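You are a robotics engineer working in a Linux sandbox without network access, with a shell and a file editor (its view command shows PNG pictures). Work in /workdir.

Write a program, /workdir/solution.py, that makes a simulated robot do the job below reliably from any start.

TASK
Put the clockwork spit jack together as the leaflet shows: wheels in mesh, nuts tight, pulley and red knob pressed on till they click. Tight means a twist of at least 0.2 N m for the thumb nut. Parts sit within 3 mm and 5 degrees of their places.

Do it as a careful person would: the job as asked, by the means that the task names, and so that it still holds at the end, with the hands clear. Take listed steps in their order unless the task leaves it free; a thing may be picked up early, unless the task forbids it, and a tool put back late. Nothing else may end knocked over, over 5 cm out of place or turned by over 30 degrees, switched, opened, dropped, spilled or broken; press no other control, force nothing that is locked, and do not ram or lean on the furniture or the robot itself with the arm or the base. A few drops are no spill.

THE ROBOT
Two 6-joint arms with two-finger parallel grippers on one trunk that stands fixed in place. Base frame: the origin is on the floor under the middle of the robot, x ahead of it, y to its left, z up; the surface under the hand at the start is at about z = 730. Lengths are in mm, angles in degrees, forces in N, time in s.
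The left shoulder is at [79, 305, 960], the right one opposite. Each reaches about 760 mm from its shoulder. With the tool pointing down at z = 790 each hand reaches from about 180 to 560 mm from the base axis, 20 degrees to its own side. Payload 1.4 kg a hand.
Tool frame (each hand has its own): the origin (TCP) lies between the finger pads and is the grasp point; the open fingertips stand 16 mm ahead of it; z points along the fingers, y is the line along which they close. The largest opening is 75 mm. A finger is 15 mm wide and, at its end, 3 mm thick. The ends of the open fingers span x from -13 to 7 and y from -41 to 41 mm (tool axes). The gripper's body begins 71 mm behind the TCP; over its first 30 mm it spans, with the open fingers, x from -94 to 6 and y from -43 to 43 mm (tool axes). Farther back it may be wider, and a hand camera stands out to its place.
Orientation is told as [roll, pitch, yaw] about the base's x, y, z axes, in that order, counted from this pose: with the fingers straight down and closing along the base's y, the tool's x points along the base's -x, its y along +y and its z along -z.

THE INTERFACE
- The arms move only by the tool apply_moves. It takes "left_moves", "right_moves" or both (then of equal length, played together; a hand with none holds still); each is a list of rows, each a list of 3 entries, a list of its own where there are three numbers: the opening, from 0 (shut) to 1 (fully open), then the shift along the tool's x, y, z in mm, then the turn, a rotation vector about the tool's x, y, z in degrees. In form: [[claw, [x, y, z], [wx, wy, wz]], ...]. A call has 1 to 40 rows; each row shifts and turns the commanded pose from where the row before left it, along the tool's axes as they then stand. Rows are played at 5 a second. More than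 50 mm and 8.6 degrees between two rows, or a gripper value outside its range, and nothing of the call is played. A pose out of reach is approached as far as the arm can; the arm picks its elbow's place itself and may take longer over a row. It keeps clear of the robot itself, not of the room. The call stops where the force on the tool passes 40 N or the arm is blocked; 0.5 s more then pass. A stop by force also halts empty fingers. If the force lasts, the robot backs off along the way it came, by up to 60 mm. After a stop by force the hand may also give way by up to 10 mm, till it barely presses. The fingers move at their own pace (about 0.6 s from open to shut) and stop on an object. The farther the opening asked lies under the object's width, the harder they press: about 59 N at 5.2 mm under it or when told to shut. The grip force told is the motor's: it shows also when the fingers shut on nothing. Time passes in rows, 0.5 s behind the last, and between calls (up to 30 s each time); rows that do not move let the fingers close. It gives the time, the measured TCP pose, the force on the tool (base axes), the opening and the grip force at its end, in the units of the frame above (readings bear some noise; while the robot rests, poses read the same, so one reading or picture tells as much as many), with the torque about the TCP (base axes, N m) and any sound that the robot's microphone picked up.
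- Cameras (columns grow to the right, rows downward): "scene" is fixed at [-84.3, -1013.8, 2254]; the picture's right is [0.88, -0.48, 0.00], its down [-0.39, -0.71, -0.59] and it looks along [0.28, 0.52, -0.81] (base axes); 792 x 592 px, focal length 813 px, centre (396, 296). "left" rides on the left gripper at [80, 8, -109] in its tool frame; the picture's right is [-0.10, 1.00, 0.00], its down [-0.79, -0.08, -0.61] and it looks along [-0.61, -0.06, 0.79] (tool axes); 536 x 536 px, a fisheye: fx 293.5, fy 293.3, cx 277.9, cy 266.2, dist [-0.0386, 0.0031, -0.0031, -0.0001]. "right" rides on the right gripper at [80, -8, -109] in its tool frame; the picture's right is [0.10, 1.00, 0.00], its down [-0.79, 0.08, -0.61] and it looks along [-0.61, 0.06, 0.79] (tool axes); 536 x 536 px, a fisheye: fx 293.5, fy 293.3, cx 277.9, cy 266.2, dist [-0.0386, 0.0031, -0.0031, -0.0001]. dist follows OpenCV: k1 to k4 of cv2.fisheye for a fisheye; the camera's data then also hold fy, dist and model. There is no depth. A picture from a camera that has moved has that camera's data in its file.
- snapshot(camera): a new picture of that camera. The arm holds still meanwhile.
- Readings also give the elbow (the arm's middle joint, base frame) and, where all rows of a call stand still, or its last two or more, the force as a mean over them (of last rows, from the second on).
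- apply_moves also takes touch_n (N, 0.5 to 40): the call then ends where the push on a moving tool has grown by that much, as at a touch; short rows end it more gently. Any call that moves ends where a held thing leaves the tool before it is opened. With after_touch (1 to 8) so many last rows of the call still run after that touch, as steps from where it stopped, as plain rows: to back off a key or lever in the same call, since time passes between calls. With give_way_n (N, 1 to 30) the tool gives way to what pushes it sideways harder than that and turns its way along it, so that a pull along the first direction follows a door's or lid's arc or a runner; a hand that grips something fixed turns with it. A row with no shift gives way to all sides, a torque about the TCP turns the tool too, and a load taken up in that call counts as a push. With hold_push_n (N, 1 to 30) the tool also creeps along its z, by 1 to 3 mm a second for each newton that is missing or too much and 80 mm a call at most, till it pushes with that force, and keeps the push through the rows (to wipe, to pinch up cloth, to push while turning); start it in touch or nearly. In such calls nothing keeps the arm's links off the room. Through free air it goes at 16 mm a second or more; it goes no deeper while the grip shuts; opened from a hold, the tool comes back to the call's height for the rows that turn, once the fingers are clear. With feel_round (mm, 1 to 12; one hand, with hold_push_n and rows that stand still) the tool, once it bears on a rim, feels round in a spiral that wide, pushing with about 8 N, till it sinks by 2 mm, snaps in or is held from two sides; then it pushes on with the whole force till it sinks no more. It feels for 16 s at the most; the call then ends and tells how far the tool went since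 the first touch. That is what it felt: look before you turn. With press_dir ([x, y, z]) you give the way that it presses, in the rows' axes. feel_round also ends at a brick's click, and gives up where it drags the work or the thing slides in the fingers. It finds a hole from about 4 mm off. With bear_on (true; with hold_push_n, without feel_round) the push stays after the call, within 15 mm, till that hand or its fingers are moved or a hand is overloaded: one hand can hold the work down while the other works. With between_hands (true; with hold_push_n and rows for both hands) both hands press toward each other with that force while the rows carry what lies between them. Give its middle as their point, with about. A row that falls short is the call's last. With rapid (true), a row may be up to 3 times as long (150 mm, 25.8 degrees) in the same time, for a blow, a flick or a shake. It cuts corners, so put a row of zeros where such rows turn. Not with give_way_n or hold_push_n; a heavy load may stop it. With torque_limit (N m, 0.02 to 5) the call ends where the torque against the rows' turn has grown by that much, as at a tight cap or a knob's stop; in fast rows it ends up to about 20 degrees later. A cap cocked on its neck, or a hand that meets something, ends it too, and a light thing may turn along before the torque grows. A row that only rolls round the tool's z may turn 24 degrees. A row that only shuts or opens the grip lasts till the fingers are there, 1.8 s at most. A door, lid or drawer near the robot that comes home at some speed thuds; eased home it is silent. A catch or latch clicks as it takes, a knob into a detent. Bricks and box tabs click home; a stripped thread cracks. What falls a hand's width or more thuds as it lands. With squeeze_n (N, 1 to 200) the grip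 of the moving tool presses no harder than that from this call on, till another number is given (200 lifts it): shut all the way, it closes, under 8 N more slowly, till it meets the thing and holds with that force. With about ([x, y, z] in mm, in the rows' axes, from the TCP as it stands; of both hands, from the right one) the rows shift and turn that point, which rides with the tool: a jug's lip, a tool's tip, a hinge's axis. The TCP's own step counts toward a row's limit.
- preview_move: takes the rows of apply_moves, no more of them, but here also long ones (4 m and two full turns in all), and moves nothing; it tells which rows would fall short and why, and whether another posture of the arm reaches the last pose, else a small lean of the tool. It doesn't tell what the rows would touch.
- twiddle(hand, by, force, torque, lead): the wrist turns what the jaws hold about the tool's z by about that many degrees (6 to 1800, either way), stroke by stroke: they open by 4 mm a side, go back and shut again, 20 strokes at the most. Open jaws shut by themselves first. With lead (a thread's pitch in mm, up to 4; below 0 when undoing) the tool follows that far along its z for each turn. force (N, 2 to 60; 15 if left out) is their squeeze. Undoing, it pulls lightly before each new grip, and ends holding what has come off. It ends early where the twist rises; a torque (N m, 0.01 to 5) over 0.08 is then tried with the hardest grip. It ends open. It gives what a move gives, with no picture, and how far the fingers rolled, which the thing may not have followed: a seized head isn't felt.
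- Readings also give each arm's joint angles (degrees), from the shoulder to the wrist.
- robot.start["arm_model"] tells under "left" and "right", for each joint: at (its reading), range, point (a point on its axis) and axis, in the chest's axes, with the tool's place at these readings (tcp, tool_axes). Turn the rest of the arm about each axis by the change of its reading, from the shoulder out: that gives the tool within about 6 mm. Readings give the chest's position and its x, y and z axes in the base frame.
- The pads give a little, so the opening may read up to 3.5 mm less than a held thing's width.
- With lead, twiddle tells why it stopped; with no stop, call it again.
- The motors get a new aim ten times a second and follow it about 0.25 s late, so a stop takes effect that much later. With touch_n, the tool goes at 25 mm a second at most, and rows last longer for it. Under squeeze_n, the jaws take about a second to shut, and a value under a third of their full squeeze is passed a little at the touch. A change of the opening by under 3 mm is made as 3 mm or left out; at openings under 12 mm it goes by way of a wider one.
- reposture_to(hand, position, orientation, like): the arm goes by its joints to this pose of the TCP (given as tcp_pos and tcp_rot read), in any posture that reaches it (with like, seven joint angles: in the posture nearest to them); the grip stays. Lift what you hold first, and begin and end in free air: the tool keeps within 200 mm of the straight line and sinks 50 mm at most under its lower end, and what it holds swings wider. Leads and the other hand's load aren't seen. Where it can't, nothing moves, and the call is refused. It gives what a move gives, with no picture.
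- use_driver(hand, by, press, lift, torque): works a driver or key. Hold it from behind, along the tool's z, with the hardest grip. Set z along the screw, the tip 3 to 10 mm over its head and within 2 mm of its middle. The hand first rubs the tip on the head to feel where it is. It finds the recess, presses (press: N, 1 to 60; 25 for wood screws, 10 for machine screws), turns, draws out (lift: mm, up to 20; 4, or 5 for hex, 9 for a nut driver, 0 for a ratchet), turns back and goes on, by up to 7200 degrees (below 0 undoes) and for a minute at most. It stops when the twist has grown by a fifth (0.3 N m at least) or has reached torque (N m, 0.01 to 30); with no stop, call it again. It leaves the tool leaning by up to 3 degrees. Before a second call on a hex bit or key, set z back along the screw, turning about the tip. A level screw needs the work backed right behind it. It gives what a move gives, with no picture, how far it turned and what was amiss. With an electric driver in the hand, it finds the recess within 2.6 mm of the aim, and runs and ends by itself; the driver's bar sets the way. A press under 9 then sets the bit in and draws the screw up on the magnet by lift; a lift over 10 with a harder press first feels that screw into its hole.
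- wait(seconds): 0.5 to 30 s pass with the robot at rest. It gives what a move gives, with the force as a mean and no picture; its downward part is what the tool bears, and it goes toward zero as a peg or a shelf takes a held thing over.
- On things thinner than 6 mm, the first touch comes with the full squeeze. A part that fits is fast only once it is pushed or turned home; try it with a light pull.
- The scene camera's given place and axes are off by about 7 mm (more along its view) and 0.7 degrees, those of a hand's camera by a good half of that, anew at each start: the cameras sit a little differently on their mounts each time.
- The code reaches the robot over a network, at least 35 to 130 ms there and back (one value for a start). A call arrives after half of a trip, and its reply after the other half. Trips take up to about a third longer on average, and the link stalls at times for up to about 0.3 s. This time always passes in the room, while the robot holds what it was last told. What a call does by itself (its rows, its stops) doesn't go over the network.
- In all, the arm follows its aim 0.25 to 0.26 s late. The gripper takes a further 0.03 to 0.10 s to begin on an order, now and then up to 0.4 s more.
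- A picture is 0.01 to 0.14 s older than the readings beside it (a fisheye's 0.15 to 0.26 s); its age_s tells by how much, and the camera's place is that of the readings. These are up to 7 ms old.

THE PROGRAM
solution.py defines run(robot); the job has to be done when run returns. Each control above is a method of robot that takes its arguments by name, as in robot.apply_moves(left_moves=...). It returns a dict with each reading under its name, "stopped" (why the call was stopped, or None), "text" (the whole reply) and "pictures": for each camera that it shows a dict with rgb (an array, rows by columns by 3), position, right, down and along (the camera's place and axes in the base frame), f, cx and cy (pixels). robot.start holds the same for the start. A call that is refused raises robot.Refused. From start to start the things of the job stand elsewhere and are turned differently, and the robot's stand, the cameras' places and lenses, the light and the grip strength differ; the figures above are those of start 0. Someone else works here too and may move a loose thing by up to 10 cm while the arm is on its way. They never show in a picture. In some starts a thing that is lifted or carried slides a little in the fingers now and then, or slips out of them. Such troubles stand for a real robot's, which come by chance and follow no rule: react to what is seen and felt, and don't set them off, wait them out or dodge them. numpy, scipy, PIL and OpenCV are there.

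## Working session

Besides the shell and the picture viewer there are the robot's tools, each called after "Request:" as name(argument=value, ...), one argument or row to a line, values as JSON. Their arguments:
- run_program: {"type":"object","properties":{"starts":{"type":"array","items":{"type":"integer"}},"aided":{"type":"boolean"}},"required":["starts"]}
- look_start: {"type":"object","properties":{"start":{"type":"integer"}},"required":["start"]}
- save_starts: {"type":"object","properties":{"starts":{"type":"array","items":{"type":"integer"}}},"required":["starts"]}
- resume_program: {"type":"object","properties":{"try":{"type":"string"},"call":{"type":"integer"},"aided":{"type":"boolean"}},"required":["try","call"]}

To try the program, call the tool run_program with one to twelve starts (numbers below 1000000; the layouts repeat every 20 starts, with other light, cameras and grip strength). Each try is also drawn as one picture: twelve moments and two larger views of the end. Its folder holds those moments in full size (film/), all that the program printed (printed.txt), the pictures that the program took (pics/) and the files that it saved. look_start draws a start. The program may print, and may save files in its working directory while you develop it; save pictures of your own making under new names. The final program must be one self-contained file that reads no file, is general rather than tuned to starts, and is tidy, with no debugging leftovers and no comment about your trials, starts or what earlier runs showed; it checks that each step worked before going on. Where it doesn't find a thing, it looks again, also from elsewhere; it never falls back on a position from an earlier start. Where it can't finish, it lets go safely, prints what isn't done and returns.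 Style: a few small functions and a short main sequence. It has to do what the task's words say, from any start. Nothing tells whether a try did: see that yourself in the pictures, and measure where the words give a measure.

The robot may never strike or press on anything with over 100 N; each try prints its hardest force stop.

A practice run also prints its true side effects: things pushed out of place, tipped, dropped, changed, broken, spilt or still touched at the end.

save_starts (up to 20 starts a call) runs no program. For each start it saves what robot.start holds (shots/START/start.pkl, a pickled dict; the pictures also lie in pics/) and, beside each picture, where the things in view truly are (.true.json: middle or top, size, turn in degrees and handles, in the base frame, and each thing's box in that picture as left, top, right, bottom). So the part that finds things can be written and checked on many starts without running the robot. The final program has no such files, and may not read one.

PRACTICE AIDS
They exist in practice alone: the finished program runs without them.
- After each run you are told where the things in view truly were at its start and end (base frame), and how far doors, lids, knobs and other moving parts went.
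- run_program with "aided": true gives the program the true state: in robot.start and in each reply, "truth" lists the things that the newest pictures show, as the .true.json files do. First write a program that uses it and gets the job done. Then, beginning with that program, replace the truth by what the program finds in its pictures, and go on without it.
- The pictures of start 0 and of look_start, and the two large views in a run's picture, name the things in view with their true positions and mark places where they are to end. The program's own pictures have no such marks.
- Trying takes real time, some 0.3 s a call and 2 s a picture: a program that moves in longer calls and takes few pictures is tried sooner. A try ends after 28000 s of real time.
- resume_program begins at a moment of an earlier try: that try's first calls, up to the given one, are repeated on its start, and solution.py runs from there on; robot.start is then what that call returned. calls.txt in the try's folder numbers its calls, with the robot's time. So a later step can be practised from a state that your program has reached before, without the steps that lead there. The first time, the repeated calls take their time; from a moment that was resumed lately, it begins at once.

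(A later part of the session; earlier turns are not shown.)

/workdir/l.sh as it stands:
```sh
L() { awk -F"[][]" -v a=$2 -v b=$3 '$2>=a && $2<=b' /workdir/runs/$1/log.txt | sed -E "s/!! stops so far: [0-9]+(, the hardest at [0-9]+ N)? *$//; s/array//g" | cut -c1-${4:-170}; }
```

```bash
cd /workdir && cat src/62_look.py src/80_main.py
```

```text
# ---------------------------------------------------------------- finding things

SURE, LIKELY = 30, 14    # merits of a match
DISCS = {nut: 9.5, ratchet: 4.5, pulley: 6.5, knob: 7}    # parts that look much the same turned over about this height
ROUND_FRAME = [((-120, 120, 250), -60), ((-220, 0, 200), 0), ((-100, -60, 260), 60),    # places and rolls of the left camera
               ((-40, 200, 230), 60), ((-200, 150, 330), -30), ((-60, 40, 240), -90)]


def overlaps(kind, T, bodies):
    """Whether a part at this pose would lie inside one of the bodies."""
    points = carry(T, kind.shape.skin(4.0))
    return any((shape.distance(carry(inverse(B), points)) < -1).mean() > 0.08 for shape, B in bodies)


def squared(T, views):
    """The ratchet's pose, turned by whole teeth till its square hole lies as the views show it."""
    flat, corners = np.add.outer(np.arange(-8, 8.1, 0.4), 1j * np.arange(-8, 8.1, 0.4)), 0
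    for view in views:
        seen = fit(RATCHET, T, [view], np.array([1.5, 1.5, 1, 0.5, 0.5, 1]), (2, 1.5, 1, 0.7))[0]
        face = np.dstack([flat.real, flat.imag, np.full(flat.shape, 9.0 * (carry(inverse(T), view.eye)[2] > 4.5))])
        grey = sample(view.rgb, view.project(carry(seen, face))).mean(2)
        hollow = np.abs(grey - np.median(grey[np.abs(flat) > 5.5])) * (np.abs(flat) < 6)
        hollow = np.minimum(hollow, np.median(hollow[np.abs(flat) < 3]))
        offset = flat - np.average(flat, weights=hollow ** 2 + 1e-9)
        corners -= (hollow * np.exp(4j * np.angle(offset) - (np.abs(offset) - 3.7) ** 2 / 1.6)).sum()
    return T @ pose(R=turn(UP, 30 * round(np.angle(corners, deg=True) / 120)))


def borne_out(kind, T, view):
    """How much the finer edges of a disc speak for its pose, and the shade in its bore if that is open below only."""
    T = fit(kind.shape, T, [view], np.array([1.5, 1.5, 1.5, 4, 4, 4]), (2, 1.5, 1, 1, 0.7, 0.7))[0]
    found, count = view.pull(kind.shape, T, (), 0.7)[2:]
    rim = np.array([turn(UP, angle)[:, 0] for angle in range(0, 360, 30)]) * kind.shape.radius
    bore, face = np.median(sample(view.rgb, view.project(carry(T, [0.12 * rim, 0.5 * rim]))).mean(2), 1)
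    shown = kind in (pulley, knob) and unit(T[:3, 3] - view.eye) @ T[:3, 2] > 0.25
    return found - 0.3 * count + shown * 30 * (min(np.log((face + 5) / (bore + 5)), 0.6) - 0.25)


def turned_over(kind, T, views):
    """By how much the views bear out a disc's pose better if it is turned over."""
    over = [T @ pose([0, 0, 2 * DISCS[kind]], OVER @ turn(UP, yaw)) for yaw in (0, 10, 20)[:3 if kind is ratchet else 1]]
    poses = [fit(kind.shape, guess, views, np.array([2, 2, 2, 6, 6, 6]), (2, 1.5, 1, 1))[0] for guess in [T, *over]]
    merits = [sum(borne_out(kind, guess, view) for view in views) + 3 * guess[2, 2] for guess in poses]
    say('way up', kind.name, round(angle_between(T[:3, 2], UP)), len(views), np.round(merits))
    return max(merits[1:]) - merits[0]


def examine(bench, kind, point, views, floors=()):
    """How much speaks for a part that lies anyhow near a point, on the table or at one of the given heights, and its pose."""
    views, bodies, R = best_views(views, point), bench.bodies_near(point) + [(LEAFLET, bench.mat.T)], attitudes(kind)
    floors = [*floors, *[MAT_TOP + BLOCKS[2]] * (kind is bridge), *bench.floors(point)]
    merit, T = recognise(kind, R, point, floors, views, bodies) if views else (0, None)
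    if merit > LIKELY / 2 and kind in DISCS and turned_over(kind, T, views) > 0:
        merit, T = recognise(kind, R[R[:, :, 2] @ T[:3, 2] < -0.9], carry(T, kind.shape.middle), floors, views, bodies)
    if T is None or overlaps(kind, T, bodies + [(MAT_SHAPE, raised(bench.mat.T, -2))]):
        return 0, None
    T = raised(T, max(0, TABLE_TOP - carry(T, kind.shape.corners)[:, 2].min()))
    return merit, squared(T, views) if kind is ratchet else kind.nearest(T, pose()) if kind is pillar else T


def confirm(bench, thing, views):
    """How much speaks for a thing lying about as it did, and its pose now."""
    R = np.array([turn(UP, angle) @ thing.T[:3, :3] for angle in (0, -5, 5, -10, 10)])
    merit, T = recognise(thing.kind, R, thing.middle, [thing.bottom], views, bench.bodies_near(thing.middle, thing))
    return (0, None) if T is None else (merit, thing.kind.nearest(T, thing.T))


def best_guess(bench, kind, centre, clues):
    """The rough merit of a part's best match near a centre, its kind and its middle."""
    poses, scores = matches(kind, attitudes(kind), bench.floors(centre), clues)
    return 0.55 * scores[0], kind, carry(poses[0], kind.shape.middle)


def guesses_from(bench, views, clear):
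    """For each heap in the views that is so clear, a guess of each missing kind."""
    grid = carry(bench.mat.T, np.stack(np.meshgrid(np.arange(-330, 125, 3), np.arange(-550, 551, 3), [0], indexing="ij"), -1)[:, :, 0])
    heaps, found = clutter(views, grid, [bench.mat.body] + [thing.body for thing in bench.things]), []
    peaks = (heaps == cv2.dilate(heaps, np.ones((7, 7)))) & (heaps > clear)
    for centre in grid[1:-1, 1:-1][peaks[1:-1, 1:-1]] + 13 * UP:
        bodies = bench.bodies_near(centre)
        if all(shape.distance(carry(inverse(T), centre - np.outer([0, 6, 20], UP))).min() > 9 for shape, T in bodies):
            clues = [Evidence(view, centre, bodies) for view in best_views(views, centre)]
            found += [best_guess(bench, kind, centre, clues) for kind in bench.missing if clues]
    return found


def guesses_on_jack(bench, views, kind):
    """Guesses of a part that may have fallen on the jack."""
    for centre in carry(bench.frame.T, list(product(range(-96, 97, 24), range(-48, 49, 24), [0]))):
        centre[2] = max(bench.floors(centre)) + 8
        if clues := [Evidence(view, centre, bench.bodies_near(centre)) for view in best_views(views, centre, 4)]:
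            yield best_guess(bench, kind, centre, clues)


def take_stock(bench, views, guesses, least):
    """Adds those of the missing parts that the views show near the guesses, the surest first."""
    queue = [(*guess, None, None) for guess in guesses]
    while queue := sorted((entry for entry in queue if entry[0] > least and entry[1] in bench.missing), key=lambda entry: entry[0]):
        merit, kind, point, T, neighbours = queue.pop()
        bodies = bench.bodies_near(point, reach=45)
        if neighbours == len(bodies):
            bench.things.append(Thing(kind.shape, T, kind))
            bench.things[-1].sure = upright(T, 2) and merit > SURE
            say('found', kind.name, round(merit), point, round(angle_between(T[:3, 2], UP)))
        elif all(shape.distance(carry(inverse(B), point[None]))[0] > 2 for shape, B in bodies):
            merit, T = examine(bench, kind, point, views)
            if T is not None:
                point = carry(T, kind.shape.middle)
                queue.append((merit, kind, point, T, len(bench.bodies_near(point, reach=45))))


def review(bench, views):
    """Forgets the loose parts that the views show to be gone."""
    for thing in bench.loose:
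        near = [view for view in best_views(views, thing.middle, 4) if np.linalg.norm(view.eye - thing.middle) < 320]
        if len(near) > 1 and sum(view.sees(thing.middle[None], bench.bodies_near(thing.middle, thing))[0] for view in near) > 1:
            merit = confirm(bench, thing, near)[0]
            say('review', thing.kind.name, round(merit))
            if merit < LIKELY:
                bench.things.remove(thing)


def survey(bench, depths):
    """Pictures of the whole length of the mat, at these distances beyond its middle."""
    views = []
    for arm in bench.arms[::-1]:
        side = np.sign(arm.base[1])
        for row, y in enumerate((70, 250, 430)):
            for column, x in enumerate(depths[::(-1) ** row]):
                for aside in (-100, 100)[::(-1) ** column]:
                    offset = np.array([-60 if aside * x > 0 else 20, side * aside, 215])
                    views += bench.look_at(arm, carry(bench.mat.T, [x, side * y, 0]), offset)
    return views


def look_round(bench, point, height):
    """Pictures of a point from four sides."""
    arm = min(bench.arms, key=lambda arm: np.linalg.norm(arm.base - point))
    outward = heading(point - arm.base)
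    offsets = [turn(UP, outward + angle) @ [0.55 * height, 0, height] for angle in (30, 120, 210, 300)]
    return [steadied(view, bench.mat) for offset in offsets for view in bench.look_at(arm, point, offset)]


def inspect(bench, thing):
    """Looks closely at a part whose pose is in doubt."""
    views, floors = look_round(bench, thing.middle, 160), [thing.bottom] * int(thing.bottom > MAT_TOP + 5)
    bench.things.remove(thing)
    merit, T = examine(bench, thing.kind, thing.middle, views, floors)
    if merit > LIKELY:
        merit, T = max((merit, T), examine(bench, thing.kind, carry(T, thing.shape.middle), views, floors), key=lambda found: found[0])
    say('inspect', thing.kind.name, round(merit), T is not None and (thing.kind.apart(T, thing.T), round(angle_between(T[:3, 2], UP))))
    snap(views[0], thing.middle, thing.shape.radius + 25, [(thing.shape, thing.T if T is None else T)], f'inspect {merit:.0f}')
    if merit < LIKELY / 2 or merit < LIKELY and thing.kind.apart(T, thing.T)[0] > 2:
        bench.lost[thing.kind] = thing.middle
        raise Stuck(f"the {thing.kind.name} isn't where it was")
    thing.T, thing.sure = T, True
    bench.things.append(thing)


def find_jack(bench):
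    """Looks for the frame, with all that sits on it, round the place where it last was."""
    kind, middle = Kind("jack", bench.jack(), frame.weight, [], [0]), bench.frame.middle
    views, tried = look_round(bench, middle, 260), []
    for x, y in product(range(-110, 111, 55), repeat=2):
        clues = [Evidence(view, middle + [x, y, 0], (), cell_for(kind)) for view in views]
        poses, scores = matches(kind, attitudes(kind), (MAT_TOP, TABLE_TOP), clues)
        tried.append((scores[0], poses[0]))
    tried.sort(key=lambda pair: -pair[0])
    fits = [fit(kind.shape, T, views, np.array([6, 6, 6, 3, 3, 4]), (6, 4, 3, 2, 1.5, 1, 1)) for _, T in tried[:5]]
    T, share, _ = max(fits, key=lambda found: found[1])
    say('find jack', [round(f[1], 2) for f in fits], gap(T, bench.frame.T))
    snap(views[0], carry(T, FRAME.middle), 140, [(kind.shape, T)], f'refound {share:.2f}')
    if share < 0.3:
        raise Stuck("the frame is nowhere to be seen")
    bench.move_jack(level(T, min(MAT_TOP, TABLE_TOP, key=lambda floor: abs(floor - T[2, 3]))) if upright(T, 2) else T)
    bench.frame.sure = True


def search(bench, kind):
    """Looks for a part: round the place where it was lost, all over the table, each time from other places, and on the jack."""
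    views, count = [], len([thing for thing in bench.things if thing.kind is kind])
    depths = np.array([-230, -100, 60]) + 35 * ((bench.in_vain + 1) % 3 - 1)
    stages = [(lambda: look_round(bench, np.r_[bench.lost.pop(kind)[:2], MAT_TOP], 215), 0.5, SURE),
              (lambda: [steadied(view, bench.mat) for view in survey(bench, depths)], 0.58, SURE),
              (lambda: look_round(bench, bench.frame.middle, 190), None, SURE), (list, 0.4, LIKELY)]
    for look, clear, least in stages[kind not in bench.lost:]:
        views += look()
        review(bench, views)
        take_stock(bench, views, guesses_from(bench, views, clear) if clear else guesses_on_jack(bench, views, kind), least)
        if len([thing for thing in bench.things if thing.kind is kind]) > count:
            return
    bench.in_vain += 1
    raise Stuck(f"a {kind.name} is nowhere to be seen")


def find_missing(bench, kinds):
    """Searches for the parts of these kinds whose places aren't known, so that nothing is put down on them."""
    for kind in kinds:
        if kind in bench.missing:
            with suppress(Stuck):
                search(bench, kind)


def recalibrate(bench, views, sightings):
    calibrate(bench.arms, sightings)
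    for view in views:
        view.arm.own(view, view.q, view.width)


def first_sight(bench):
    """Finds each camera's place on its mount, and about where the frame stands."""
    best = (None, 0.0)
    for x, y in (540, 60), (560, 220), (640, 0):
        for arm in bench.arms:
            side = np.sign(arm.base[1])
            for view in bench.look_at(arm, np.array([x, side * y, MAT_TOP]), np.array([-170, side * 120, 290])):
                arm.grip(15)
                find_mount(arm, [view, arm.look()])
                best = max(best, find_frame(arm.own(view, view.q, view.width)), key=lambda found: found[1])
        if best[1] > 0.4:
            return best[0][:3, 3]
    raise Stuck("the frame is nowhere to be seen")


def get_bearings(bench):
    """Calibrates the arms and their cameras on the frame and the mat, and takes stock of the parts."""
    target, views = first_sight(bench) + 20 * UP, []
    for arm, (offset, roll) in product(bench.arms, ROUND_FRAME):
        side = np.sign(arm.base[1])
        views += bench.look_at(arm, target, np.multiply(offset, [1, side, 1]), roll * side)
    found = [(view, T, information) for view in views for T, share, information in [find_frame(view)] if share > 0.4]
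    found = [(view, T, information) for view, T, information in found if sum(T[:3, 0] @ other[:3, 0] for _, other, _ in found) > 0]
    if len(found) < 4:
        raise Stuck("the frame doesn't show clearly")
    bench.frame.T = level(found[0][1], MAT_TOP)
    recalibrate(bench, views, [Sighting(view, bench.frame, inverse(view.T) @ T, information) for view, T, information in found])
    recalibrate(bench, views, sightings_of(bench.frame, views))
    bench.mat.T = find_mat(views, bench.frame.T[:3, 3])[0]
    views += survey(bench, (-100, 60))
    for _ in range(2):
        near = [view for view in views if np.linalg.norm(view.eye - bench.frame.middle) < 400]
        recalibrate(bench, views, sightings_of(bench.frame, near) + sightings_of(bench.mat, views, [bench.frame.body]))
    for arm in bench.arms:
        arm.white = white_of([view for view in views if view.arm is arm][-6:], bench.mat)
    bench.things, bench.frame.sure, views = [bench.frame], True, [steadied(view, bench.mat) for view in views]
    take_stock(bench, views, [(np.inf, bridge, carry(bench.mat.T, BLOCKS))], SURE)
    take_stock(bench, views, guesses_from(bench, views, 0.58), LIKELY)
    find_missing(bench, bench.missing)
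# ---------------------------------------------------------------- the job

TRIES, SEARCHES = 8, 3    # how often a step may fail, and a search for a part


def whole_jack():
    return Shape(FRAME.placed(pose()), *[seat.kind.shape.placed(seat_pose(pose(), seat, seat.yaws[0])) for seat in SEATS])


def in_the_way(bench, site):
    """A loose part that would lie too near the jack on this site to be taken up with ease."""
    for thing in bench.loose:
        distance = footing(site, thing.middle) - thing.shape.radius
        if distance < 100:
            reliefs = bench.relief(), Relief([bench.mat, Thing(whole_jack(), site), *bench.loose])
            plain, beside = (taking(bench, relief, thing.kind, thing.T @ thing.kind.twins)[0].min() for relief in reliefs)
            if distance < 12 or beside > plain + REGRASP:
                return thing


def choose_site(bench):
    """The frame's place for the work: on the bare table within easy reach of both hands, with few parts in the way."""
    sites = [pose([x, y, TABLE_TOP], turn(UP, heading(bench.mat.T[:3, 0]) - 90)) for x in range(280, 351, 5) for y in range(-60, 61, 10)]
    sites = [T for T in sites if 70 - TABLE_HALF[0] < carry(inverse(bench.mat.T), T[:3, 3])[0] < -195]
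    return min(sites, key=lambda T: np.linalg.norm(T[:2, 3] - SITE) / 60
               + sum(np.clip((60 - footing(T, thing.middle)) / 30, 0, 1) for thing in bench.loose))


def bring_frame(bench):
    """Clears a place in front of the robot and carries the frame there."""
    site = choose_site(bench)
    while thing := in_the_way(bench, site):
        stops = list(rests(bench, thing, free_spots(bench, thing), False))
        aside = Stop(np.concatenate([stop.poses for stop in stops]), np.concatenate([stop.extra for stop in stops]), 25, False)
        arm = fetch(bench, lambda: thing, aside)
        put_down(bench, arm, next_stop(bench, arm, [aside])[1])
    yaws = np.arange(0, 360, 15)
    poses = np.array([site @ pose(R=turn(UP, yaw)) for yaw in yaws])
    free = (bench.relief(bench.frame).room(poses, FRAME.skin(6.0)) > 4) | (yaws % 180 == 0)
    goal = Stop(poses[free], np.where(yaws % 180, 3 * REGRASP + np.abs(wrap(yaws, 180)) / 10, yaws / 90)[free], 45, False)
    while min(frame.apart(bench.frame.T, T) @ np.array([1, 4]) for T in poses[::12]) > 40:
        arm = fetch(bench, lambda: bench.frame, goal)
        put_down(bench, arm, next_stop(bench, arm, [goal])[1])
        follow_jack(bench, arm.look())


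def part_for(bench, seat):
    """The handiest loose part for a seat."""
    if not any(thing.kind is seat.kind for thing in bench.loose):
        search(bench, seat.kind)
    place = seat_pose(bench.frame.T, seat)[:3, 3]
    return min((thing for thing in bench.loose if thing.kind is seat.kind), key=lambda thing: np.linalg.norm(thing.middle - place))


def fill(bench, seat):
    """Puts a part on a seat and makes it fast; one that sits badly there is taken off and put on anew."""
    thing = next((thing for thing in bench.seated if thing.seat == seat), None)
    if not thing or not is_home(bench, thing) and seat.kind is not nut:
        thing = mount(bench, fetch(bench, lambda: thing or part_for(bench, seat), seat_stop(bench, seat)), seat)
    if seat.kind is nut:
        screw_down(bench, thing)


def persist(bench, step, *arguments):
    """Does a step, beginning anew with empty hands where something goes amiss."""
    for arm in bench.arms:
        arm.wish, arm.shunned, bench.in_vain = None, [], 0
    for tries in range(TRIES):
        try:
            if tries:
                recover(bench)
            return step(bench, *arguments)
        except Stuck as trouble:
            say('TROUBLE', trouble)
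            if tries == TRIES - 1 or bench.in_vain > SEARCHES:
                raise
            print(f"Trying again, as {trouble}.")
```

```bash
cd /workdir && grep -n '##' runs/055_start67/log.txt | cut -c1-200 | tail -n +151 | grep -v review | head -50; grep -n '##' runs/055_start67/log.txt | head -3; cat ck.py; sed -n 1,200p src/57_find.py
```

```text
740:[701] ## TROUBLE a fly is nowhere to be seen
871:[831] ## TROUBLE a fly is nowhere to be seen
999:[958] ## TROUBLE a fly is nowhere to be seen
1000:[958] ## CRASH Traceback (most recent call last):
1027:[961] ## ===== finished 2626.4 625 12:28
94:[132] ## found bridge 797 [ 613.2 -415.1  776.4] 0
95:[132] ## found bell 246 [ 468.1 -124.4  757.3] 0
96:[132] ## found spring barrel 300 [669.9 114.5 769.2] 0
from dev import *
import types,io
say=lambda *a:print('##',*a); snap=lambda *a:None
import dev; dev.say=say; dev.snap=snap
class Upk(pickle.Unpickler):
    def persistent_load(s,k): return SEATS[k[1]] if isinstance(k,tuple) else None if k=='LOG' else getattr(dev,k)
def ck(run,name):
    B=Upk(open(glob.glob(f'/workdir/runs/{run}*')[0]+f'/{name}.pk','rb')).load()[1]
    for a in B.arms: a.wish=None; a.shunned=[]
    return B
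def picmap(run):
    d=sorted(glob.glob(f'/workdir/runs/{run}*'))[0]
    ns=[int(l.split()[0]) for l in open(d+'/calls.txt') if 'snapshot' in l]; fs=sorted(glob.glob(d+'/pics/*.png'),key=lambda f:int(os.path.basename(f).split('_')[0]))[3:]
    return dict(zip(ns[::-1],fs[::-1]))
def pic(B,run,n):
    """view number n (LOG.n after the snapshot) of a run, placed by the arm model"""
    f=picmap(run)[n]; d=json.load(open(f[:-3]+'json')); d['rgb']=cv2.imread(f)[...,::-1].copy()
    arm=B.arms[f.endswith('right.png')]; v=View(d); T=TRUNK@v.T@inverse(arm.lens); q=arm.joints_for(T[None])[0]
    here,J=arm.rates(q); q=q+np.linalg.solve(J.T@J+.01*np.eye(6),J.T@gap(T,here))
    w=([75]+[float(l.split(' w ')[1].split()[0]) for l in open(os.path.dirname(f)+'/../log.txt') if ' w ' in l and '##' not in l and int(l[1:l.index(']')])<=n and l.split()[1]==arm.side[0]])[-1]
    v.n=n; return arm.own(v,q,w)
def pics(B,run,a,b): return [pic(B,run,n) for n in sorted(picmap(run)) if a<=n<=b]
def ck_before(run,n):
    d=glob.glob(f'/workdir/runs/{run}')[0]; name=None
    for l in open(d+'/log.txt'):
        if '=====' in l and int(l[1:l.index(']')])<=n and 'finished' not in l: name=l.split()[3]
    return ck(run+'/..'[:0],name)
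def ck(run,name):
    B=Upk(open((glob.glob(f'/workdir/runs/{run}')+glob.glob(f'/workdir/runs/{run}*'))[0]+f'/{name}.pk','rb')).load()[1]
    for a in B.arms: a.wish=None; a.shunned=[]
    return B
# ---------------------------------------------------------------- telling the parts apart

# For each stuff, the mean of its tints against the mat's, and their spread.
TINTS = np.array([[(0.01, 0.66, -0.94, 1.8), (0.04, 0.17, 0.42, 0.7)], [(0.03, 0.04, -0.56, 2.1), (0.03, 0.10, 0.35, 0.6)],
                  [(0.05, 0.06, -1.70, 2.0), (0.08, 0.14, 0.37, 0.7)], [(-0.04, -0.19, -1.5, 1.3), (0.03, 0.06, 0.45, 0.7)],
                  [(0.48, 0.47, -1.28, 2.1), (0.10, 0.15, 0.30, 0.6)], [(0.11, 0.46, -0.99, 2.2), (0.04, 0.14, 0.42, 0.7)],
                  [(0.10, 0.44, -0.49, 1.4), (0.03, 0.06, 0.29, 0.6)], [(0.85, 0.06, -1.11, 2.4), (0.22, 0.09, 0.39, 0.6)],
                  [(0.00, 0.01, -0.10, 0.8), (0.02, 0.04, 0.25, 0.35)], [(0.11, 0.32, -0.42, 0.85), (0.04, 0.05, 0.24, 0.35)]], np.float32)
HALF, SHIFT = 50, 8    # the maps' half width in cells, and how many cells a match may shift
FACE_AREA = 8.0        # square millimetres of face that count like one millimetre of edge


def white_of(views, mat):
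    """The mat's tints in the pictures of one camera."""
    points = carry(mat.T, [[x, y, 0] for x in range(-110, 111, 20) for y in range(-430, 431, 20)])
    tints = np.concatenate([sample(view.tints(), view.project(points)[None])[0][view.sees(points)] for view in views])
    return np.median(tints, 0) * np.float32([1, 1, 1, 0])


@lru_cache(40)
def stuffs_in(view):
    """For every other pixel, how much speaks for each stuff, from -1 to 1; last, how likely it isn't mat or table."""
    tints = (view.tints() - view.arm.white)[::2, ::2]
    odds = np.dstack([1 / np.prod((1 + ((tints - mean) / spread) ** 2 / 5) ** 3 * spread, 2) for mean, spread in TINTS])
    odds /= odds.sum(2, keepdims=True)
    parts = odds[..., :MAT].sum(2)
    odds[..., STEEL] += 0.06 * odds[..., [WOOD, BEECH, BRONZE]].sum(2)    # it may mirror the table
    clues = np.dstack([np.clip(np.log(odds[..., :MAT] + 1e-6) / 2.5 + 1, -1, 1), parts])
    return (100 * clues).astype(np.int8)


def pick_out(image, pixels):
    column, row = np.clip(pixels.round().astype(int), 0, len(image) - 1).transpose(-1, *range(pixels.ndim - 1))
    return image[row, column]


def clutter(views, grid, bodies):
    """How surely something besides the bodies stands on each point of a level grid."""
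    points = grid[:, :, None] + np.outer([-6, 6, 20, 34, 44], UP)
    pixels, votes, voters = np.indices((268, 268)).T.reshape(-1, 2) * 2.0, 0, 0
    for view in views:
        free = view.sees(view.eye + 900 * view.rays(pixels), bodies[1:]).reshape(268, 268).astype(np.uint8)
        column, row = (view.trace(*bodies[0], spacing=1.5)[1] / 2).round().astype(int).T
        free[row, column] = 0
        at = view.project(points) / 2
        weight = pick_out(cv2.erode(free, np.ones((5, 5))), at) * np.clip((400 - np.linalg.norm(points - view.eye, axis=-1)) / 100, 0, 1)
        votes, voters = votes + weight * pick_out(stuffs_in(view)[..., -1], at) / 100, voters + weight
    share = cv2.GaussianBlur(votes, (0, 0), 1.2) / (cv2.GaussianBlur(voters, (0, 0), 1.2) + 0.5)
    return cv2.GaussianBlur(np.maximum(share.max(2), 1.3 * share.mean(2)), (0, 0), 1)


def directions(step):
    """Unit vectors all round, about so many degrees apart."""
    tilts = np.linspace(0, 180, 2 * round(90 / step) + 1)
    return np.array([turn(UP, azimuth) @ turn([0, 1, 0], tilt)[:, 2] for tilt in tilts
                     for azimuth in np.linspace(0, 360, int(360 / step * np.sin(np.radians(tilt))) + 1, endpoint=False)])


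SIGHTS = directions(14)


@cache
def attitudes(kind):
    """The axes that a part may have, closely enough for a first match."""
    period = 30 if kind is ratchet else 360 // len(kind.spins)
    standing = [turn(UP, yaw) for yaw in range(0, period, 5 if period > 10 else 10)]
    lowest = 0.75 if kind is bridge else 1 if kind.heavy else -2 if kind.flip is None else -0.1    # that its axis may point
    ways = [way for way in directions(8 if kind.shape.radius > 22 else 12)[1:] if way[2] > lowest]
    yaws = range(0, period, 6 if kind.heavy else 20 if period > 30 else 10)
    return np.array(standing + [swing(UP, way) @ turn(UP, yaw) for way in ways for yaw in yaws], np.float32)


@cache
def looks(kind):
    """From each of the SIGHTS: points on a part's edges and faces, the edges' directions, the faces' stuffs, and what each counts."""
    shape, found = kind.shape, []
    for way in SIGHTS:
        eye, step = shape.middle + 300 * way, shape.radius / 12
        points, along = shape.outline(np.eye(4), eye, step)
        shown = shape.cast(np.eye(4), eye, unit(points - eye))[0] > np.linalg.norm(points - eye, axis=1) - 0.8
        rays = unit(shape.middle + (np.indices((25, 25, 1)).T.reshape(-1, 3) - [12, 12, 0]) @ swing(UP, way).T * step - eye)
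        depth, stuff = shape.cast(np.eye(4), eye, rays)
        edge, face = (np.flatnonzero(ok)[np.linspace(0, ok.sum() - 1, count).astype(int)] for ok, count in ((shown, 56), (stuff >= 0, 28)))
        found.append((np.vstack([points[edge], eye + rays[face] * depth[face, None]]), along[edge], stuff[face],
                      [shown.sum() * step / 56, (stuff >= 0).sum() * step ** 2 / 28 / FACE_AREA]))
    return [np.array(column, np.float32) for column in zip(*found)]


class Evidence:
    """What speaks in a view for edges in eight directions and for each stuff, on a level plane round a centre."""

    def __init__(self, view, centre, blockers, cell=1.6):
        self.eye, self.centre, self.cell = view.eye.astype(np.float32), centre, cell
        picture, grid = top_view(view, centre[:2] - (HALF + 0.25) * cell, centre[:2] + (HALF - 0.5) * cell, centre[2], cell / 2)
        slopes, grid, angles = slopes_of(picture), grid[::2, ::2] + [cell / 4, cell / 4, 0], np.arange(8) * np.pi / 4
        across = np.maximum(2 * slopes @ np.float32([np.cos(angles), -np.sin(angles)]) - np.linalg.norm(slopes, axis=2, keepdims=True), 0)
        edges = cv2.resize(cv2.GaussianBlur(across / (across + 3.5 ** 2), (0, 0), 0.9), grid.shape[:2], interpolation=cv2.INTER_AREA)
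        edges = 2 * (edges - 0.7 * cv2.GaussianBlur(edges, (0, 0), 2.5)) - 0.2
        maps, depth = np.dstack([60 * edges, 0.6 * pick_out(stuffs_in(view), view.project(grid) / 2)[..., :MAT]]), 1.2
        if any(shape.cast(T, centre, -UP[None])[0][0] < np.inf for shape, T in blockers):    # on top of them, only the unexplained counts
            maps, depth = np.where(self.explained(view, grid, blockers), np.minimum(maps, 0), maps), 0.97
        maps *= view.sees((view.eye + depth * (grid - view.eye)).reshape(-1, 3), blockers).reshape(*grid.shape[:2], 1)
        self.windows = sliding_window_view(maps.transpose(2, 0, 1).astype(np.int8, order="C"), (2 * SHIFT + 1,) * 2, (1, 2))

    def explained(self, view, grid, bodies):
        """Which edges and stuffs the bodies themselves put on the maps."""
        depths, stuffs = np.array([shape.cast(T, view.eye, unit(grid - view.eye).reshape(-1, 3)) for shape, T in bodies]).transpose(1, 0, 2)
        stuff = np.take_along_axis(stuffs, depths.argmin(0)[None], 0).reshape(*grid.shape[:2], 1)
        known = np.dstack([np.zeros((*grid.shape[:2], 8)), stuff == np.arange(MAT)])
        for shape, T in bodies:
            points, along = shape.outline(T, view.eye, self.cell / 2)
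            cells, ways = (column[view.sees(points, bodies)] for column in self.place(points, along))
            known[cells[:, :1] + SHIFT, cells[:, 1:] + SHIFT, (ways[:, None] + [-1, 0, 1]) % 8] = 1
        return cv2.dilate(known, np.ones((3, 3))) > 0

    def place(self, points, along):
        """The windows in which points show, and the ways in which edges run that go along these directions at the first of them."""
        rays = points - self.eye
        slant = rays[..., :2] / (rays[..., 2:] + 1e-6)
        cells = (self.eye[:2] + slant * (self.centre[2] - self.eye[2]) - self.centre[:2]) / self.cell + (HALF - SHIFT + 0.5)
        along = along[..., :2] - slant[..., :along.shape[-2], :] * along[..., 2:]
        ways = np.round(np.arctan2(along[..., 1], along[..., 0]) * 8 / np.pi) % 8
        return np.clip(cells, 0, 2 * (HALF - SHIFT) - 1).astype(int), ways.astype(int)

    def support(self, kind, poses):
        """For each pose and each level shift of it, how many millimetres of edge, or their worth in faces, bear it out."""
        poses = poses.astype(np.float32)
        sights = (np.einsum("nji,nj->ni", poses[:, :3, :3], self.eye - poses[:, :3, 3]) - kind.shape.middle) @ SIGHTS.T
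        points, along, stuff, worth = (column[sights.argmax(1)] for column in looks(kind))
        cells, ways = self.place(carry_all(poses, points), along @ poses[:, :3, :3].transpose(0, 2, 1))
        parts = np.split(self.windows[np.c_[ways, 8 + stuff.astype(int)], cells[..., 0], cells[..., 1]], [ways.shape[1]], 1)
        return sum(part.sum(1, dtype=np.int16) * (worth[:, k, None, None] / 60) for k, part in enumerate(parts))


def cell_for(kind):
    return max(1.6, kind.shape.radius / 32)


def matches(kind, R, floors, clues):
    """The best few poses of a part that has one of the axes R and rests on one of the floors, with their support by the clues."""
    poses = np.tile(np.eye(4, dtype=np.float32), (len(floors), len(R), 1, 1))
    poses[..., :3, :3], poses[..., :2, 3] = R, clues[0].centre[:2] - (R @ kind.shape.middle)[:, :2]
    poses[..., 2, 3] = np.subtract.outer(floors, (R[:, 2] @ kind.shape.corners.T).min(1))
    poses, scores = poses.reshape(-1, 4, 4), 0
    for k, clue in enumerate(clues):
        scores = scores + np.concatenate([clue.support(kind, part) for part in np.array_split(poses, len(poses) // 300 + 1)])
        best = np.argsort(-scores.max((1, 2)))[:max(30, len(poses) // (4 if k else 1))]
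        poses, scores = poses[best], scores[best]
    shifts = np.transpose(np.unravel_index(scores.reshape(len(poses), -1).argmax(1), scores.shape[1:])) - SHIFT
    poses[:, :2, 3] += shifts * clues[0].cell
    return poses.astype(float), scores.max((1, 2)) / len(clues)


def recognise(kind, R, centre, floors, views, blockers):
    """How much speaks for a part near the centre, and its likeliest pose; R are the axes to begin from."""
    clues, guesses, best = [Evidence(view, centre, blockers, cell_for(kind)) for view in views], [], (0.0, None)
    for T in matches(kind, R, floors, clues)[0][:150]:
        if all((np.array(kind.apart(T, other)) > (3, 20)).any() or upright(T, 1) != upright(other, 1) for other in guesses):
            guesses.append(T)
    for guess in guesses[:5] + [T for T in guesses[5:] if upright(T, 1)][:1]:
        tilt = 0.3 if abs(guess[2, 2]) > 0.9998 else 8 if len(views) > 1 else 2
        T, share, _ = fit(kind.shape, guess, views, np.array([3, 3, 0.7 + tilt / 10, tilt, tilt, 8]), (3, 2, 1.5, 1, 1, 1), blockers)
        borne = np.mean([clue.support(kind, T[None])[0, SHIFT, SHIFT] for clue in clues])
        usual = 1.15 if upright(guess, 1) else 1 if T[2, 2] > -0.3 or kind.flip is not None else 0.9
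        best = max(best, (share * borne * usual, kind.nearest(T, guess)), key=lambda b: b[0])
    return best


def best_views(views, point, count=6):
    """The views that show a point nearest and from the most sides."""
    around = point + 22 * np.vstack([np.eye(3), -np.eye(3)])
    merits = {view: view.sees(around).mean() ** 2 / np.linalg.norm(view.eye - point) ** 2 for view in views}
    chosen = []
    while len(chosen) < count and max(merits.values(), default=0) > 450 ** -2:
        chosen.append(max(merits, key=merits.get))
        merits = {view: merit * min(1, 0.5 + angle_between(view.eye - point, chosen[-1].eye - point) / 60)
                  for view, merit in merits.items() if view not in chosen}
    return chosen
```

```bash
cd /workdir && . ./l.sh; L 055_start67 0 132 150 | head -100; ls runs/055_start67/pics | head -80 | tr '\n' ' '
```

```text
[1] r 0 anchor [305.6, -250.5, 966.6] F [-0.4, 0.1, 0.0] M [0.01, -0.01, 0.03] w 75.0 0.0 
[2] r 21  [300.6, -471.3, 927.8] F [0.2, 0.7, 0.5] M [0.0, 0.03, -0.03] w 75.0 0.0 
[3] l 0 anchor [290.5, 423.0, 964.9] F [0.5, 0.1, -1.0] M [-0.02, 0.0, -0.01] w 75.0 0.0 
[4] l 31  [462.4, 112.4, 955.2] F [-2.5, 0.9, -0.8] M [0.01, 0.01, -0.03] w 75.0 0.1 
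[6] l 1  [464.1, 111.6, 955.4] F [-0.3, -0.1, 0.1] M [0.0, 0.01, -0.01] w 15.1 0.1 
[8] l 0 anchor [464.0, 110.7, 955.2] F [-0.4, -0.8, -0.6] M [0.03, 0.01, -0.01] w 15.1 0.0 
[9] l 32  [300.3, 471.8, 930.4] F [1.9, 1.7, 0.2] M [-0.06, -0.01, 0.02] w 15.1 0.1 
[10] r 0 anchor [299.5, -471.7, 926.8] F [0.0, 0.0, 0.1] M [-0.04, 0.01, -0.05] w 75.0 0.0 
[11] r 31  [461.2, -109.9, 953.5] F [-2.6, -1.8, -0.6] M [0.02, -0.01, -0.01] w 75.0 0.1 
[13] r 1  [461.7, -109.5, 954.1] F [-0.9, -1.4, -0.3] M [-0.03, 0.0, 0.03] w 14.6 0.0 
[15] r 0 anchor [461.7, -109.5, 954.2] F [0.8, 0.1, 0.2] M [-0.05, 0.03, 0.05] w 14.6 0.0 
[16] r 32  [303.2, -474.7, 931.9] F [1.9, -0.5, 0.8] M [0.04, 0.04, 0.02] w 14.6 0.1 
[17] l 0 anchor [300.0, 472.3, 930.4] F [1.0, 0.3, 0.8] M [-0.05, 0.0, 0.01] w 15.1 0.0 
[18] l 40  [565.3, 129.2, 930.2] F [-3.5, 1.8, -1.6] M [-0.04, 0.03, 0.01] w 74.5 0.2 
[19] l 14  [549.1, -37.2, 924.8] F [-2.4, 2.8, -0.3] M [-0.07, 0.01, 0.01] w 74.5 0.0 
[21] l 0 anchor [548.8, -37.6, 923.4] F [0.8, -0.6, 1.7] M [-0.01, 0.03, -0.03] w 74.5 0.0 
[22] l 37  [546.5, -30.0, 919.3] F [0.8, -0.8, -0.4] M [0.0, 0.01, 0.04] w 74.5 0.0 
[24] l 0 anchor [546.6, -29.9, 919.3] F [2.1, -1.4, -1.0] M [0.04, -0.01, 0.0] w 74.5 0.0 
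[25] l 13  [560.5, -27.5, 935.4] F [-1.8, 1.3, 0.3] M [-0.04, -0.02, -0.01] w 74.5 0.1 
[27] l 0 anchor [560.6, -27.4, 935.4] F [-1.5, 0.6, 0.8] M [0.02, -0.06, 0.05] w 74.5 0.1 
[28] l 40  [569.6, 18.4, 951.8] F [-5.6, 1.9, -1.9] M [0.01, -0.03, 0.05] w 74.5 0.0 
[29] l 4  [572.5, 16.6, 955.2] F [-3.5, 1.5, -1.1] M [0.02, 0.0, 0.01] w 74.5 0.0 
[31] l 0 anchor [572.6, 16.7, 955.5] F [-1.2, 0.1, -0.6] M [0.01, -0.02, 0.02] w 74.5 0.0 
[32] l 31  [478.4, -0.5, 1006.6] F [1.1, -0.9, 0.7] M [0.01, -0.01, 0.0] w 74.5 0.1 
[34] l 0 anchor [478.3, -0.5, 1006.6] F [3.2, -1.9, -0.2] M [0.02, 0.02, -0.06] w 74.5 0.1 
[35] l 18  [555.6, -48.8, 886.3] F [-1.9, 2.7, -0.3] M [-0.02, -0.02, 0.05] w 74.5 0.0 
[37] l 0 anchor [556.3, -49.6, 886.5] F [-3.4, 2.4, 0.1] M [0.0, -0.01, 0.03] w 74.5 0.1 
[38] l 40  [431.7, 420.7, 923.7] F [4.6, 0.3, 0.4] M [0.06, -0.01, -0.03] w 74.5 0.1 
[39] l 19  [300.9, 472.8, 930.5] F [0.6, 0.7, 0.3] M [0.05, 0.01, -0.02] w 74.5 0.0 
[40] r 0 anchor [300.1, -474.2, 931.3] F [1.5, -0.8, 0.8] M [0.01, 0.02, 0.0] w 14.6 0.0 
[41] r 40  [552.5, -89.7, 922.7] F [-3.9, -2.3, -0.1] M [0.03, 0.02, -0.02] w 75.0 0.0 
[42] r 3  [552.5, -89.6, 922.9] F [-1.1, -1.5, -0.7] M [-0.01, 0.02, 0.01] w 75.0 0.2 
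[44] r 0 anchor [553.1, -89.4, 924.4] F [-0.6, 0.2, 0.5] M [-0.01, 0.05, -0.03] w 75.0 0.1 
[45] r 25  [553.4, -62.2, 921.2] F [-3.0, -1.6, -0.5] M [-0.02, -0.02, 0.02] w 75.0 0.1 
[47] r 0 anchor [553.5, -62.3, 921.2] F [-2.4, -1.5, -0.5] M [0.02, -0.03, 0.04] w 75.0 0.1 
[48] r 22  [602.6, -43.9, 914.5] F [-3.7, -1.4, -0.3] M [-0.05, -0.05, -0.01] w 75.0 0.1 
[50] r 0 anchor [602.7, -44.0, 914.6] F [-3.4, 0.1, -0.6] M [-0.01, -0.01, 0.03] w 75.0 0.0 
[51] r 35  [600.1, -150.5, 944.1] F [-2.8, -1.1, -1.2] M [-0.04, -0.02, -0.02] w 75.0 0.0 
[53] r 0 anchor [600.7, -150.5, 946.2] F [-3.3, 0.3, -0.8] M [-0.03, -0.03, 0.0] w 75.0 0.1 
[54] r 24  [505.2, -124.1, 1021.5] F [2.7, 1.3, 1.4] M [0.01, 0.02, 0.07] w 75.0 0.1 
[56] r 0 anchor [504.0, -122.4, 1021.5] F [2.9, 0.6, 0.5] M [0.0, 0.04, 0.05] w 75.0 0.1 
[57] r 21  [574.2, -57.7, 877.4] F [-1.7, -2.4, 0.3] M [0.03, 0.01, -0.03] w 75.0 0.1 
[59] r 0 anchor [574.3, -57.4, 877.7] F [-0.9, -0.1, 0.0] M [0.03, 0.03, 0.0] w 75.0 0.0 
[60] r 36  [518.7, -251.8, 890.6] F [-1.8, 0.4, -0.7] M [-0.03, 0.01, 0.0] w 75.0 0.1 
[62] r 0 anchor [517.1, -252.0, 886.2] F [-2.6, 0.0, -1.0] M [-0.04, 0.04, 0.05] w 75.0 0.0 
[63] r 33  [487.3, -267.4, 890.9] F [2.3, 0.1, -0.4] M [-0.02, 0.0, -0.01] w 75.0 0.0 
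[65] r 0 anchor [487.3, -267.5, 891.0] F [2.6, 0.5, -0.6] M [-0.02, 0.01, -0.02] w 75.0 0.0 
[66] r 11  [600.2, -272.4, 892.2] F [-2.9, 0.6, -0.9] M [0.03, 0.03, 0.02] w 75.0 0.2 
[68] r 0 anchor [601.8, -272.0, 891.9] F [-3.9, 0.2, -0.8] M [-0.04, -0.04, 0.03] w 75.0 0.2 
[69] r 38  [618.0, -295.5, 895.2] F [-1.3, -0.6, -0.6] M [-0.02, -0.02, -0.02] w 75.0 0.1 
[71] r 0 anchor [618.0, -295.6, 895.3] F [-0.6, 0.0, -0.4] M [0.0, 0.02, 0.02] w 75.0 0.1 
[72] r 16  [592.3, -465.3, 906.3] F [2.6, -0.8, 0.6] M [0.05, 0.03, 0.0] w 75.0 0.0 
[74] r 0 anchor [592.8, -465.5, 906.2] F [2.6, 0.0, 0.0] M [0.01, 0.01, -0.02] w 75.0 0.1 
[75] r 40  [597.1, -450.3, 900.7] F [-1.3, 0.8, 0.1] M [-0.01, 0.01, -0.04] w 75.0 0.1 
[77] r 0 anchor [597.2, -450.4, 900.7] F [0.5, -0.4, 0.8] M [-0.02, 0.0, -0.02] w 75.0 0.1 
[78] r 10  [495.7, -444.0, 884.1] F [3.1, -1.2, 0.6] M [0.01, -0.02, 0.03] w 75.0 0.0 
[80] r 0 anchor [494.7, -443.3, 884.8] F [3.3, -1.5, -0.4] M [-0.01, 0.0, -0.04] w 75.0 0.1 
[81] r 34  [521.6, -421.6, 891.6] F [2.0, -0.3, 0.6] M [0.0, 0.04, 0.02] w 75.0 0.0 
[83] r 0 anchor [521.7, -421.7, 891.6] F [2.6, -0.7, 0.3] M [0.03, 0.05, -0.01] w 75.0 0.1 
[84] r 20  [506.1, -632.7, 897.3] F [-3.1, 2.0, -1.5] M [0.0, -0.04, -0.04] w 75.0 0.0 
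[86] r 0 anchor [506.1, -632.7, 897.3] F [-3.1, 2.0, -1.6] M [-0.01, -0.03, -0.02] w 75.0 0.1 
[87] r 20  [490.3, -615.3, 895.4] F [3.1, -1.4, 0.4] M [-0.01, -0.01, -0.05] w 75.0 0.0 
[89] r 0 anchor [490.2, -615.3, 895.4] F [2.5, -1.6, 0.5] M [0.01, 0.0, -0.01] w 75.0 0.0 
[90] r 13  [571.6, -601.0, 906.3] F [-1.9, 0.5, 0.2] M [-0.02, 0.04, -0.05] w 75.0 0.1 
[92] r 0 anchor [571.6, -601.2, 905.8] F [-2.5, 2.4, -0.3] M [-0.05, 0.03, -0.04] w 75.0 0.1 
[93] r 37  [578.1, -624.7, 904.9] F [-3.9, 0.4, -0.8] M [0.02, -0.02, 0.03] w 75.0 0.0 
[95] r 0 anchor [578.5, -624.9, 905.2] F [0.7, 0.7, -0.3] M [0.02, 0.04, 0.02] w 75.0 0.1 
[96] r 40  [315.2, -475.3, 932.4] F [-0.1, -0.2, -0.6] M [0.01, 0.01, -0.04] w 75.0 0.0 
[97] r 4  [309.3, -472.2, 932.0] F [1.2, -2.0, 1.3] M [-0.01, -0.01, -0.04] w 75.0 0.0 
[98] l 0 anchor [298.5, 471.8, 930.8] F [1.6, 0.0, -0.5] M [0.02, 0.0, 0.0] w 74.5 0.1 
[99] l 40  [510.6, 128.1, 918.2] F [1.9, -0.1, -0.1] M [0.01, 0.04, -0.03] w 74.5 0.2 
[100] l 22  [453.1, -109.5, 904.5] F [-1.8, 2.8, -0.8] M [-0.01, 0.02, -0.01] w 74.5 0.1 
[102] l 0 anchor [453.1, -109.5, 904.5] F [-1.2, 1.9, -0.8] M [-0.06, 0.02, -0.02] w 74.5 0.0 
[103] l 40  [422.0, -114.7, 889.1] F [0.6, -1.1, 1.2] M [0.05, -0.01, 0.0] w 74.5 0.0 
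[104] l 2  [421.7, -114.2, 888.5] F [0.1, -0.9, 0.8] M [0.04, 0.02, 0.05] w 74.5 0.1 
[106] l 0 anchor [419.0, -112.4, 882.8] F [0.8, -1.4, 0.8] M [0.0, 0.0, -0.02] w 74.5 0.1 
[107] l 23  [543.4, -122.2, 909.9] F [1.5, 0.0, 1.3] M [-0.03, 0.02, -0.02] w 74.5 0.1 
[109] l 0 anchor [544.7, -123.3, 908.8] F [-5.7, 4.7, -1.1] M [-0.01, -0.04, -0.01] w 74.5 0.1 
[110] l 33  [612.0, 81.2, 895.1] F [2.0, -0.9, -0.4] M [-0.01, -0.04, -0.02] w 74.5 0.0 
[112] l 0 anchor [612.0, 81.3, 895.2] F [2.5, -1.3, 0.1] M [-0.03, -0.02, -0.03] w 74.5 0.0 
[113] l 30  [580.9, 26.9, 903.9] F [0.7, -0.4, 0.1] M [0.03, 0.0, 0.05] w 74.5 0.0 
[115] l 0 anchor [580.9, 26.8, 904.0] F [1.1, -0.5, -0.2] M [0.0, 0.02, 0.03] w 74.5 0.1 
[116] l 20  [447.0, 32.8, 889.5] F [2.5, -1.3, -0.1] M [0.02, 0.02, 0.01] w 74.5 0.1 
[118] l 0 anchor [446.2, 32.9, 889.1] F [0.4, -0.2, -0.6] M [-0.02, -0.03, 0.03] w 74.5 0.1 
[119] l 40  [476.9, 44.1, 899.2] F [-1.7, 2.3, -0.1] M [-0.08, 0.01, -0.02] w 74.5 0.1 
[121] l 0 anchor [476.9, 44.0, 899.2] F [-1.7, 1.9, -1.8] M [0.0, 0.01, 0.0] w 74.5 0.0 
[122] l 12  [512.6, 208.0, 898.5] F [2.5, -0.9, 0.2] M [0.03, -0.02, 0.05] w 74.5 0.0 
[124] l 0 anchor [512.5, 207.7, 898.4] F [1.3, -0.8, -1.3] M [-0.04, -0.01, 0.02] w 74.5 0.1 
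[125] l 36  [474.7, 203.4, 893.1] F [0.9, -0.5, -0.2] M [0.06, 0.02, 0.02] w 74.5 0.1 
[127] l 0 anchor [474.8, 203.6, 893.0] F [4.2, -0.2, -0.3] M [0.01, 0.01, 0.01] w 74.5 0.0 
[128] l 12  [591.0, 200.9, 882.2] F [-2.6, 0.2, 0.2] M [-0.02, 0.04, -0.01] w 74.5 0.0 
[130] l 0 anchor [594.6, 200.0, 884.7] F [-3.5, 0.4, 0.1] M [-0.02, 0.01, -0.01] w 74.5 0.0 
[131] l 32  [610.4, 240.5, 899.6] F [0.9, -0.8, -0.8] M [0.01, -0.03, -0.05] w 74.5 0.0 
[132] ## found bridge 797 [ 613.2 -415.1  776.4] 0
[132] ## found bell 246 [ 468.1 -124.4  757.3] 0
[132] ## found spring barrel 300 [669.9 114.5 769.2] 0
[132] ## found large wheel 146 [480.7 189.4 777.3] 0
[132] ## way up thumb nut 0 6 [139.  71.]
[132] ## found thumb nut 129 [533.  -48.6 749.2] 0
[132] ## way up pulley 0 6 [179. 105.]
000_left.json 000_left.png 000_right.json 000_right.png 000_scene.json 000_scene.png 007_left.json 007_left.png 009_left.json 009_left.png 016_right.json 016_right.png 018_right.json 018_right.png 026_left.json 026_left.png 030_left.json 030_left.png 033_left.json 033_left.png 038_left.json 038_left.png 042_left.json 042_left.png 046_left.json 046_left.png 055_right.json 055_right.png 059_right.json 059_right.png 062_right.json 062_right.png 067_right.json 067_right.png 070_right.json 070_right.png 074_right.json 074_right.png 078_right.json 078_right.png 081_right.json 081_right.png 085_right.json 085_right.png 089_right.json 089_right.png 092_right.json 092_right.png 096_right.json 096_right.png 099_right.json 099_right.png 1000_left.json 1000_left.png 1004_left.json 1004_left.png 1007_left.json 1007_left.png 1014_right.json 1014_right.png 1017_right.json 1017_right.png 1020_right.json 1020_right.png 1024_right.json 1024_right.png 103_right.json 103_right.png 106_right.json 106_right.png 110_right.json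 110_right.png 113_right.json 113_right.png 117_right.json 117_right.png 125_left.json 125_left.png 130_left.json 130_left.png 
```

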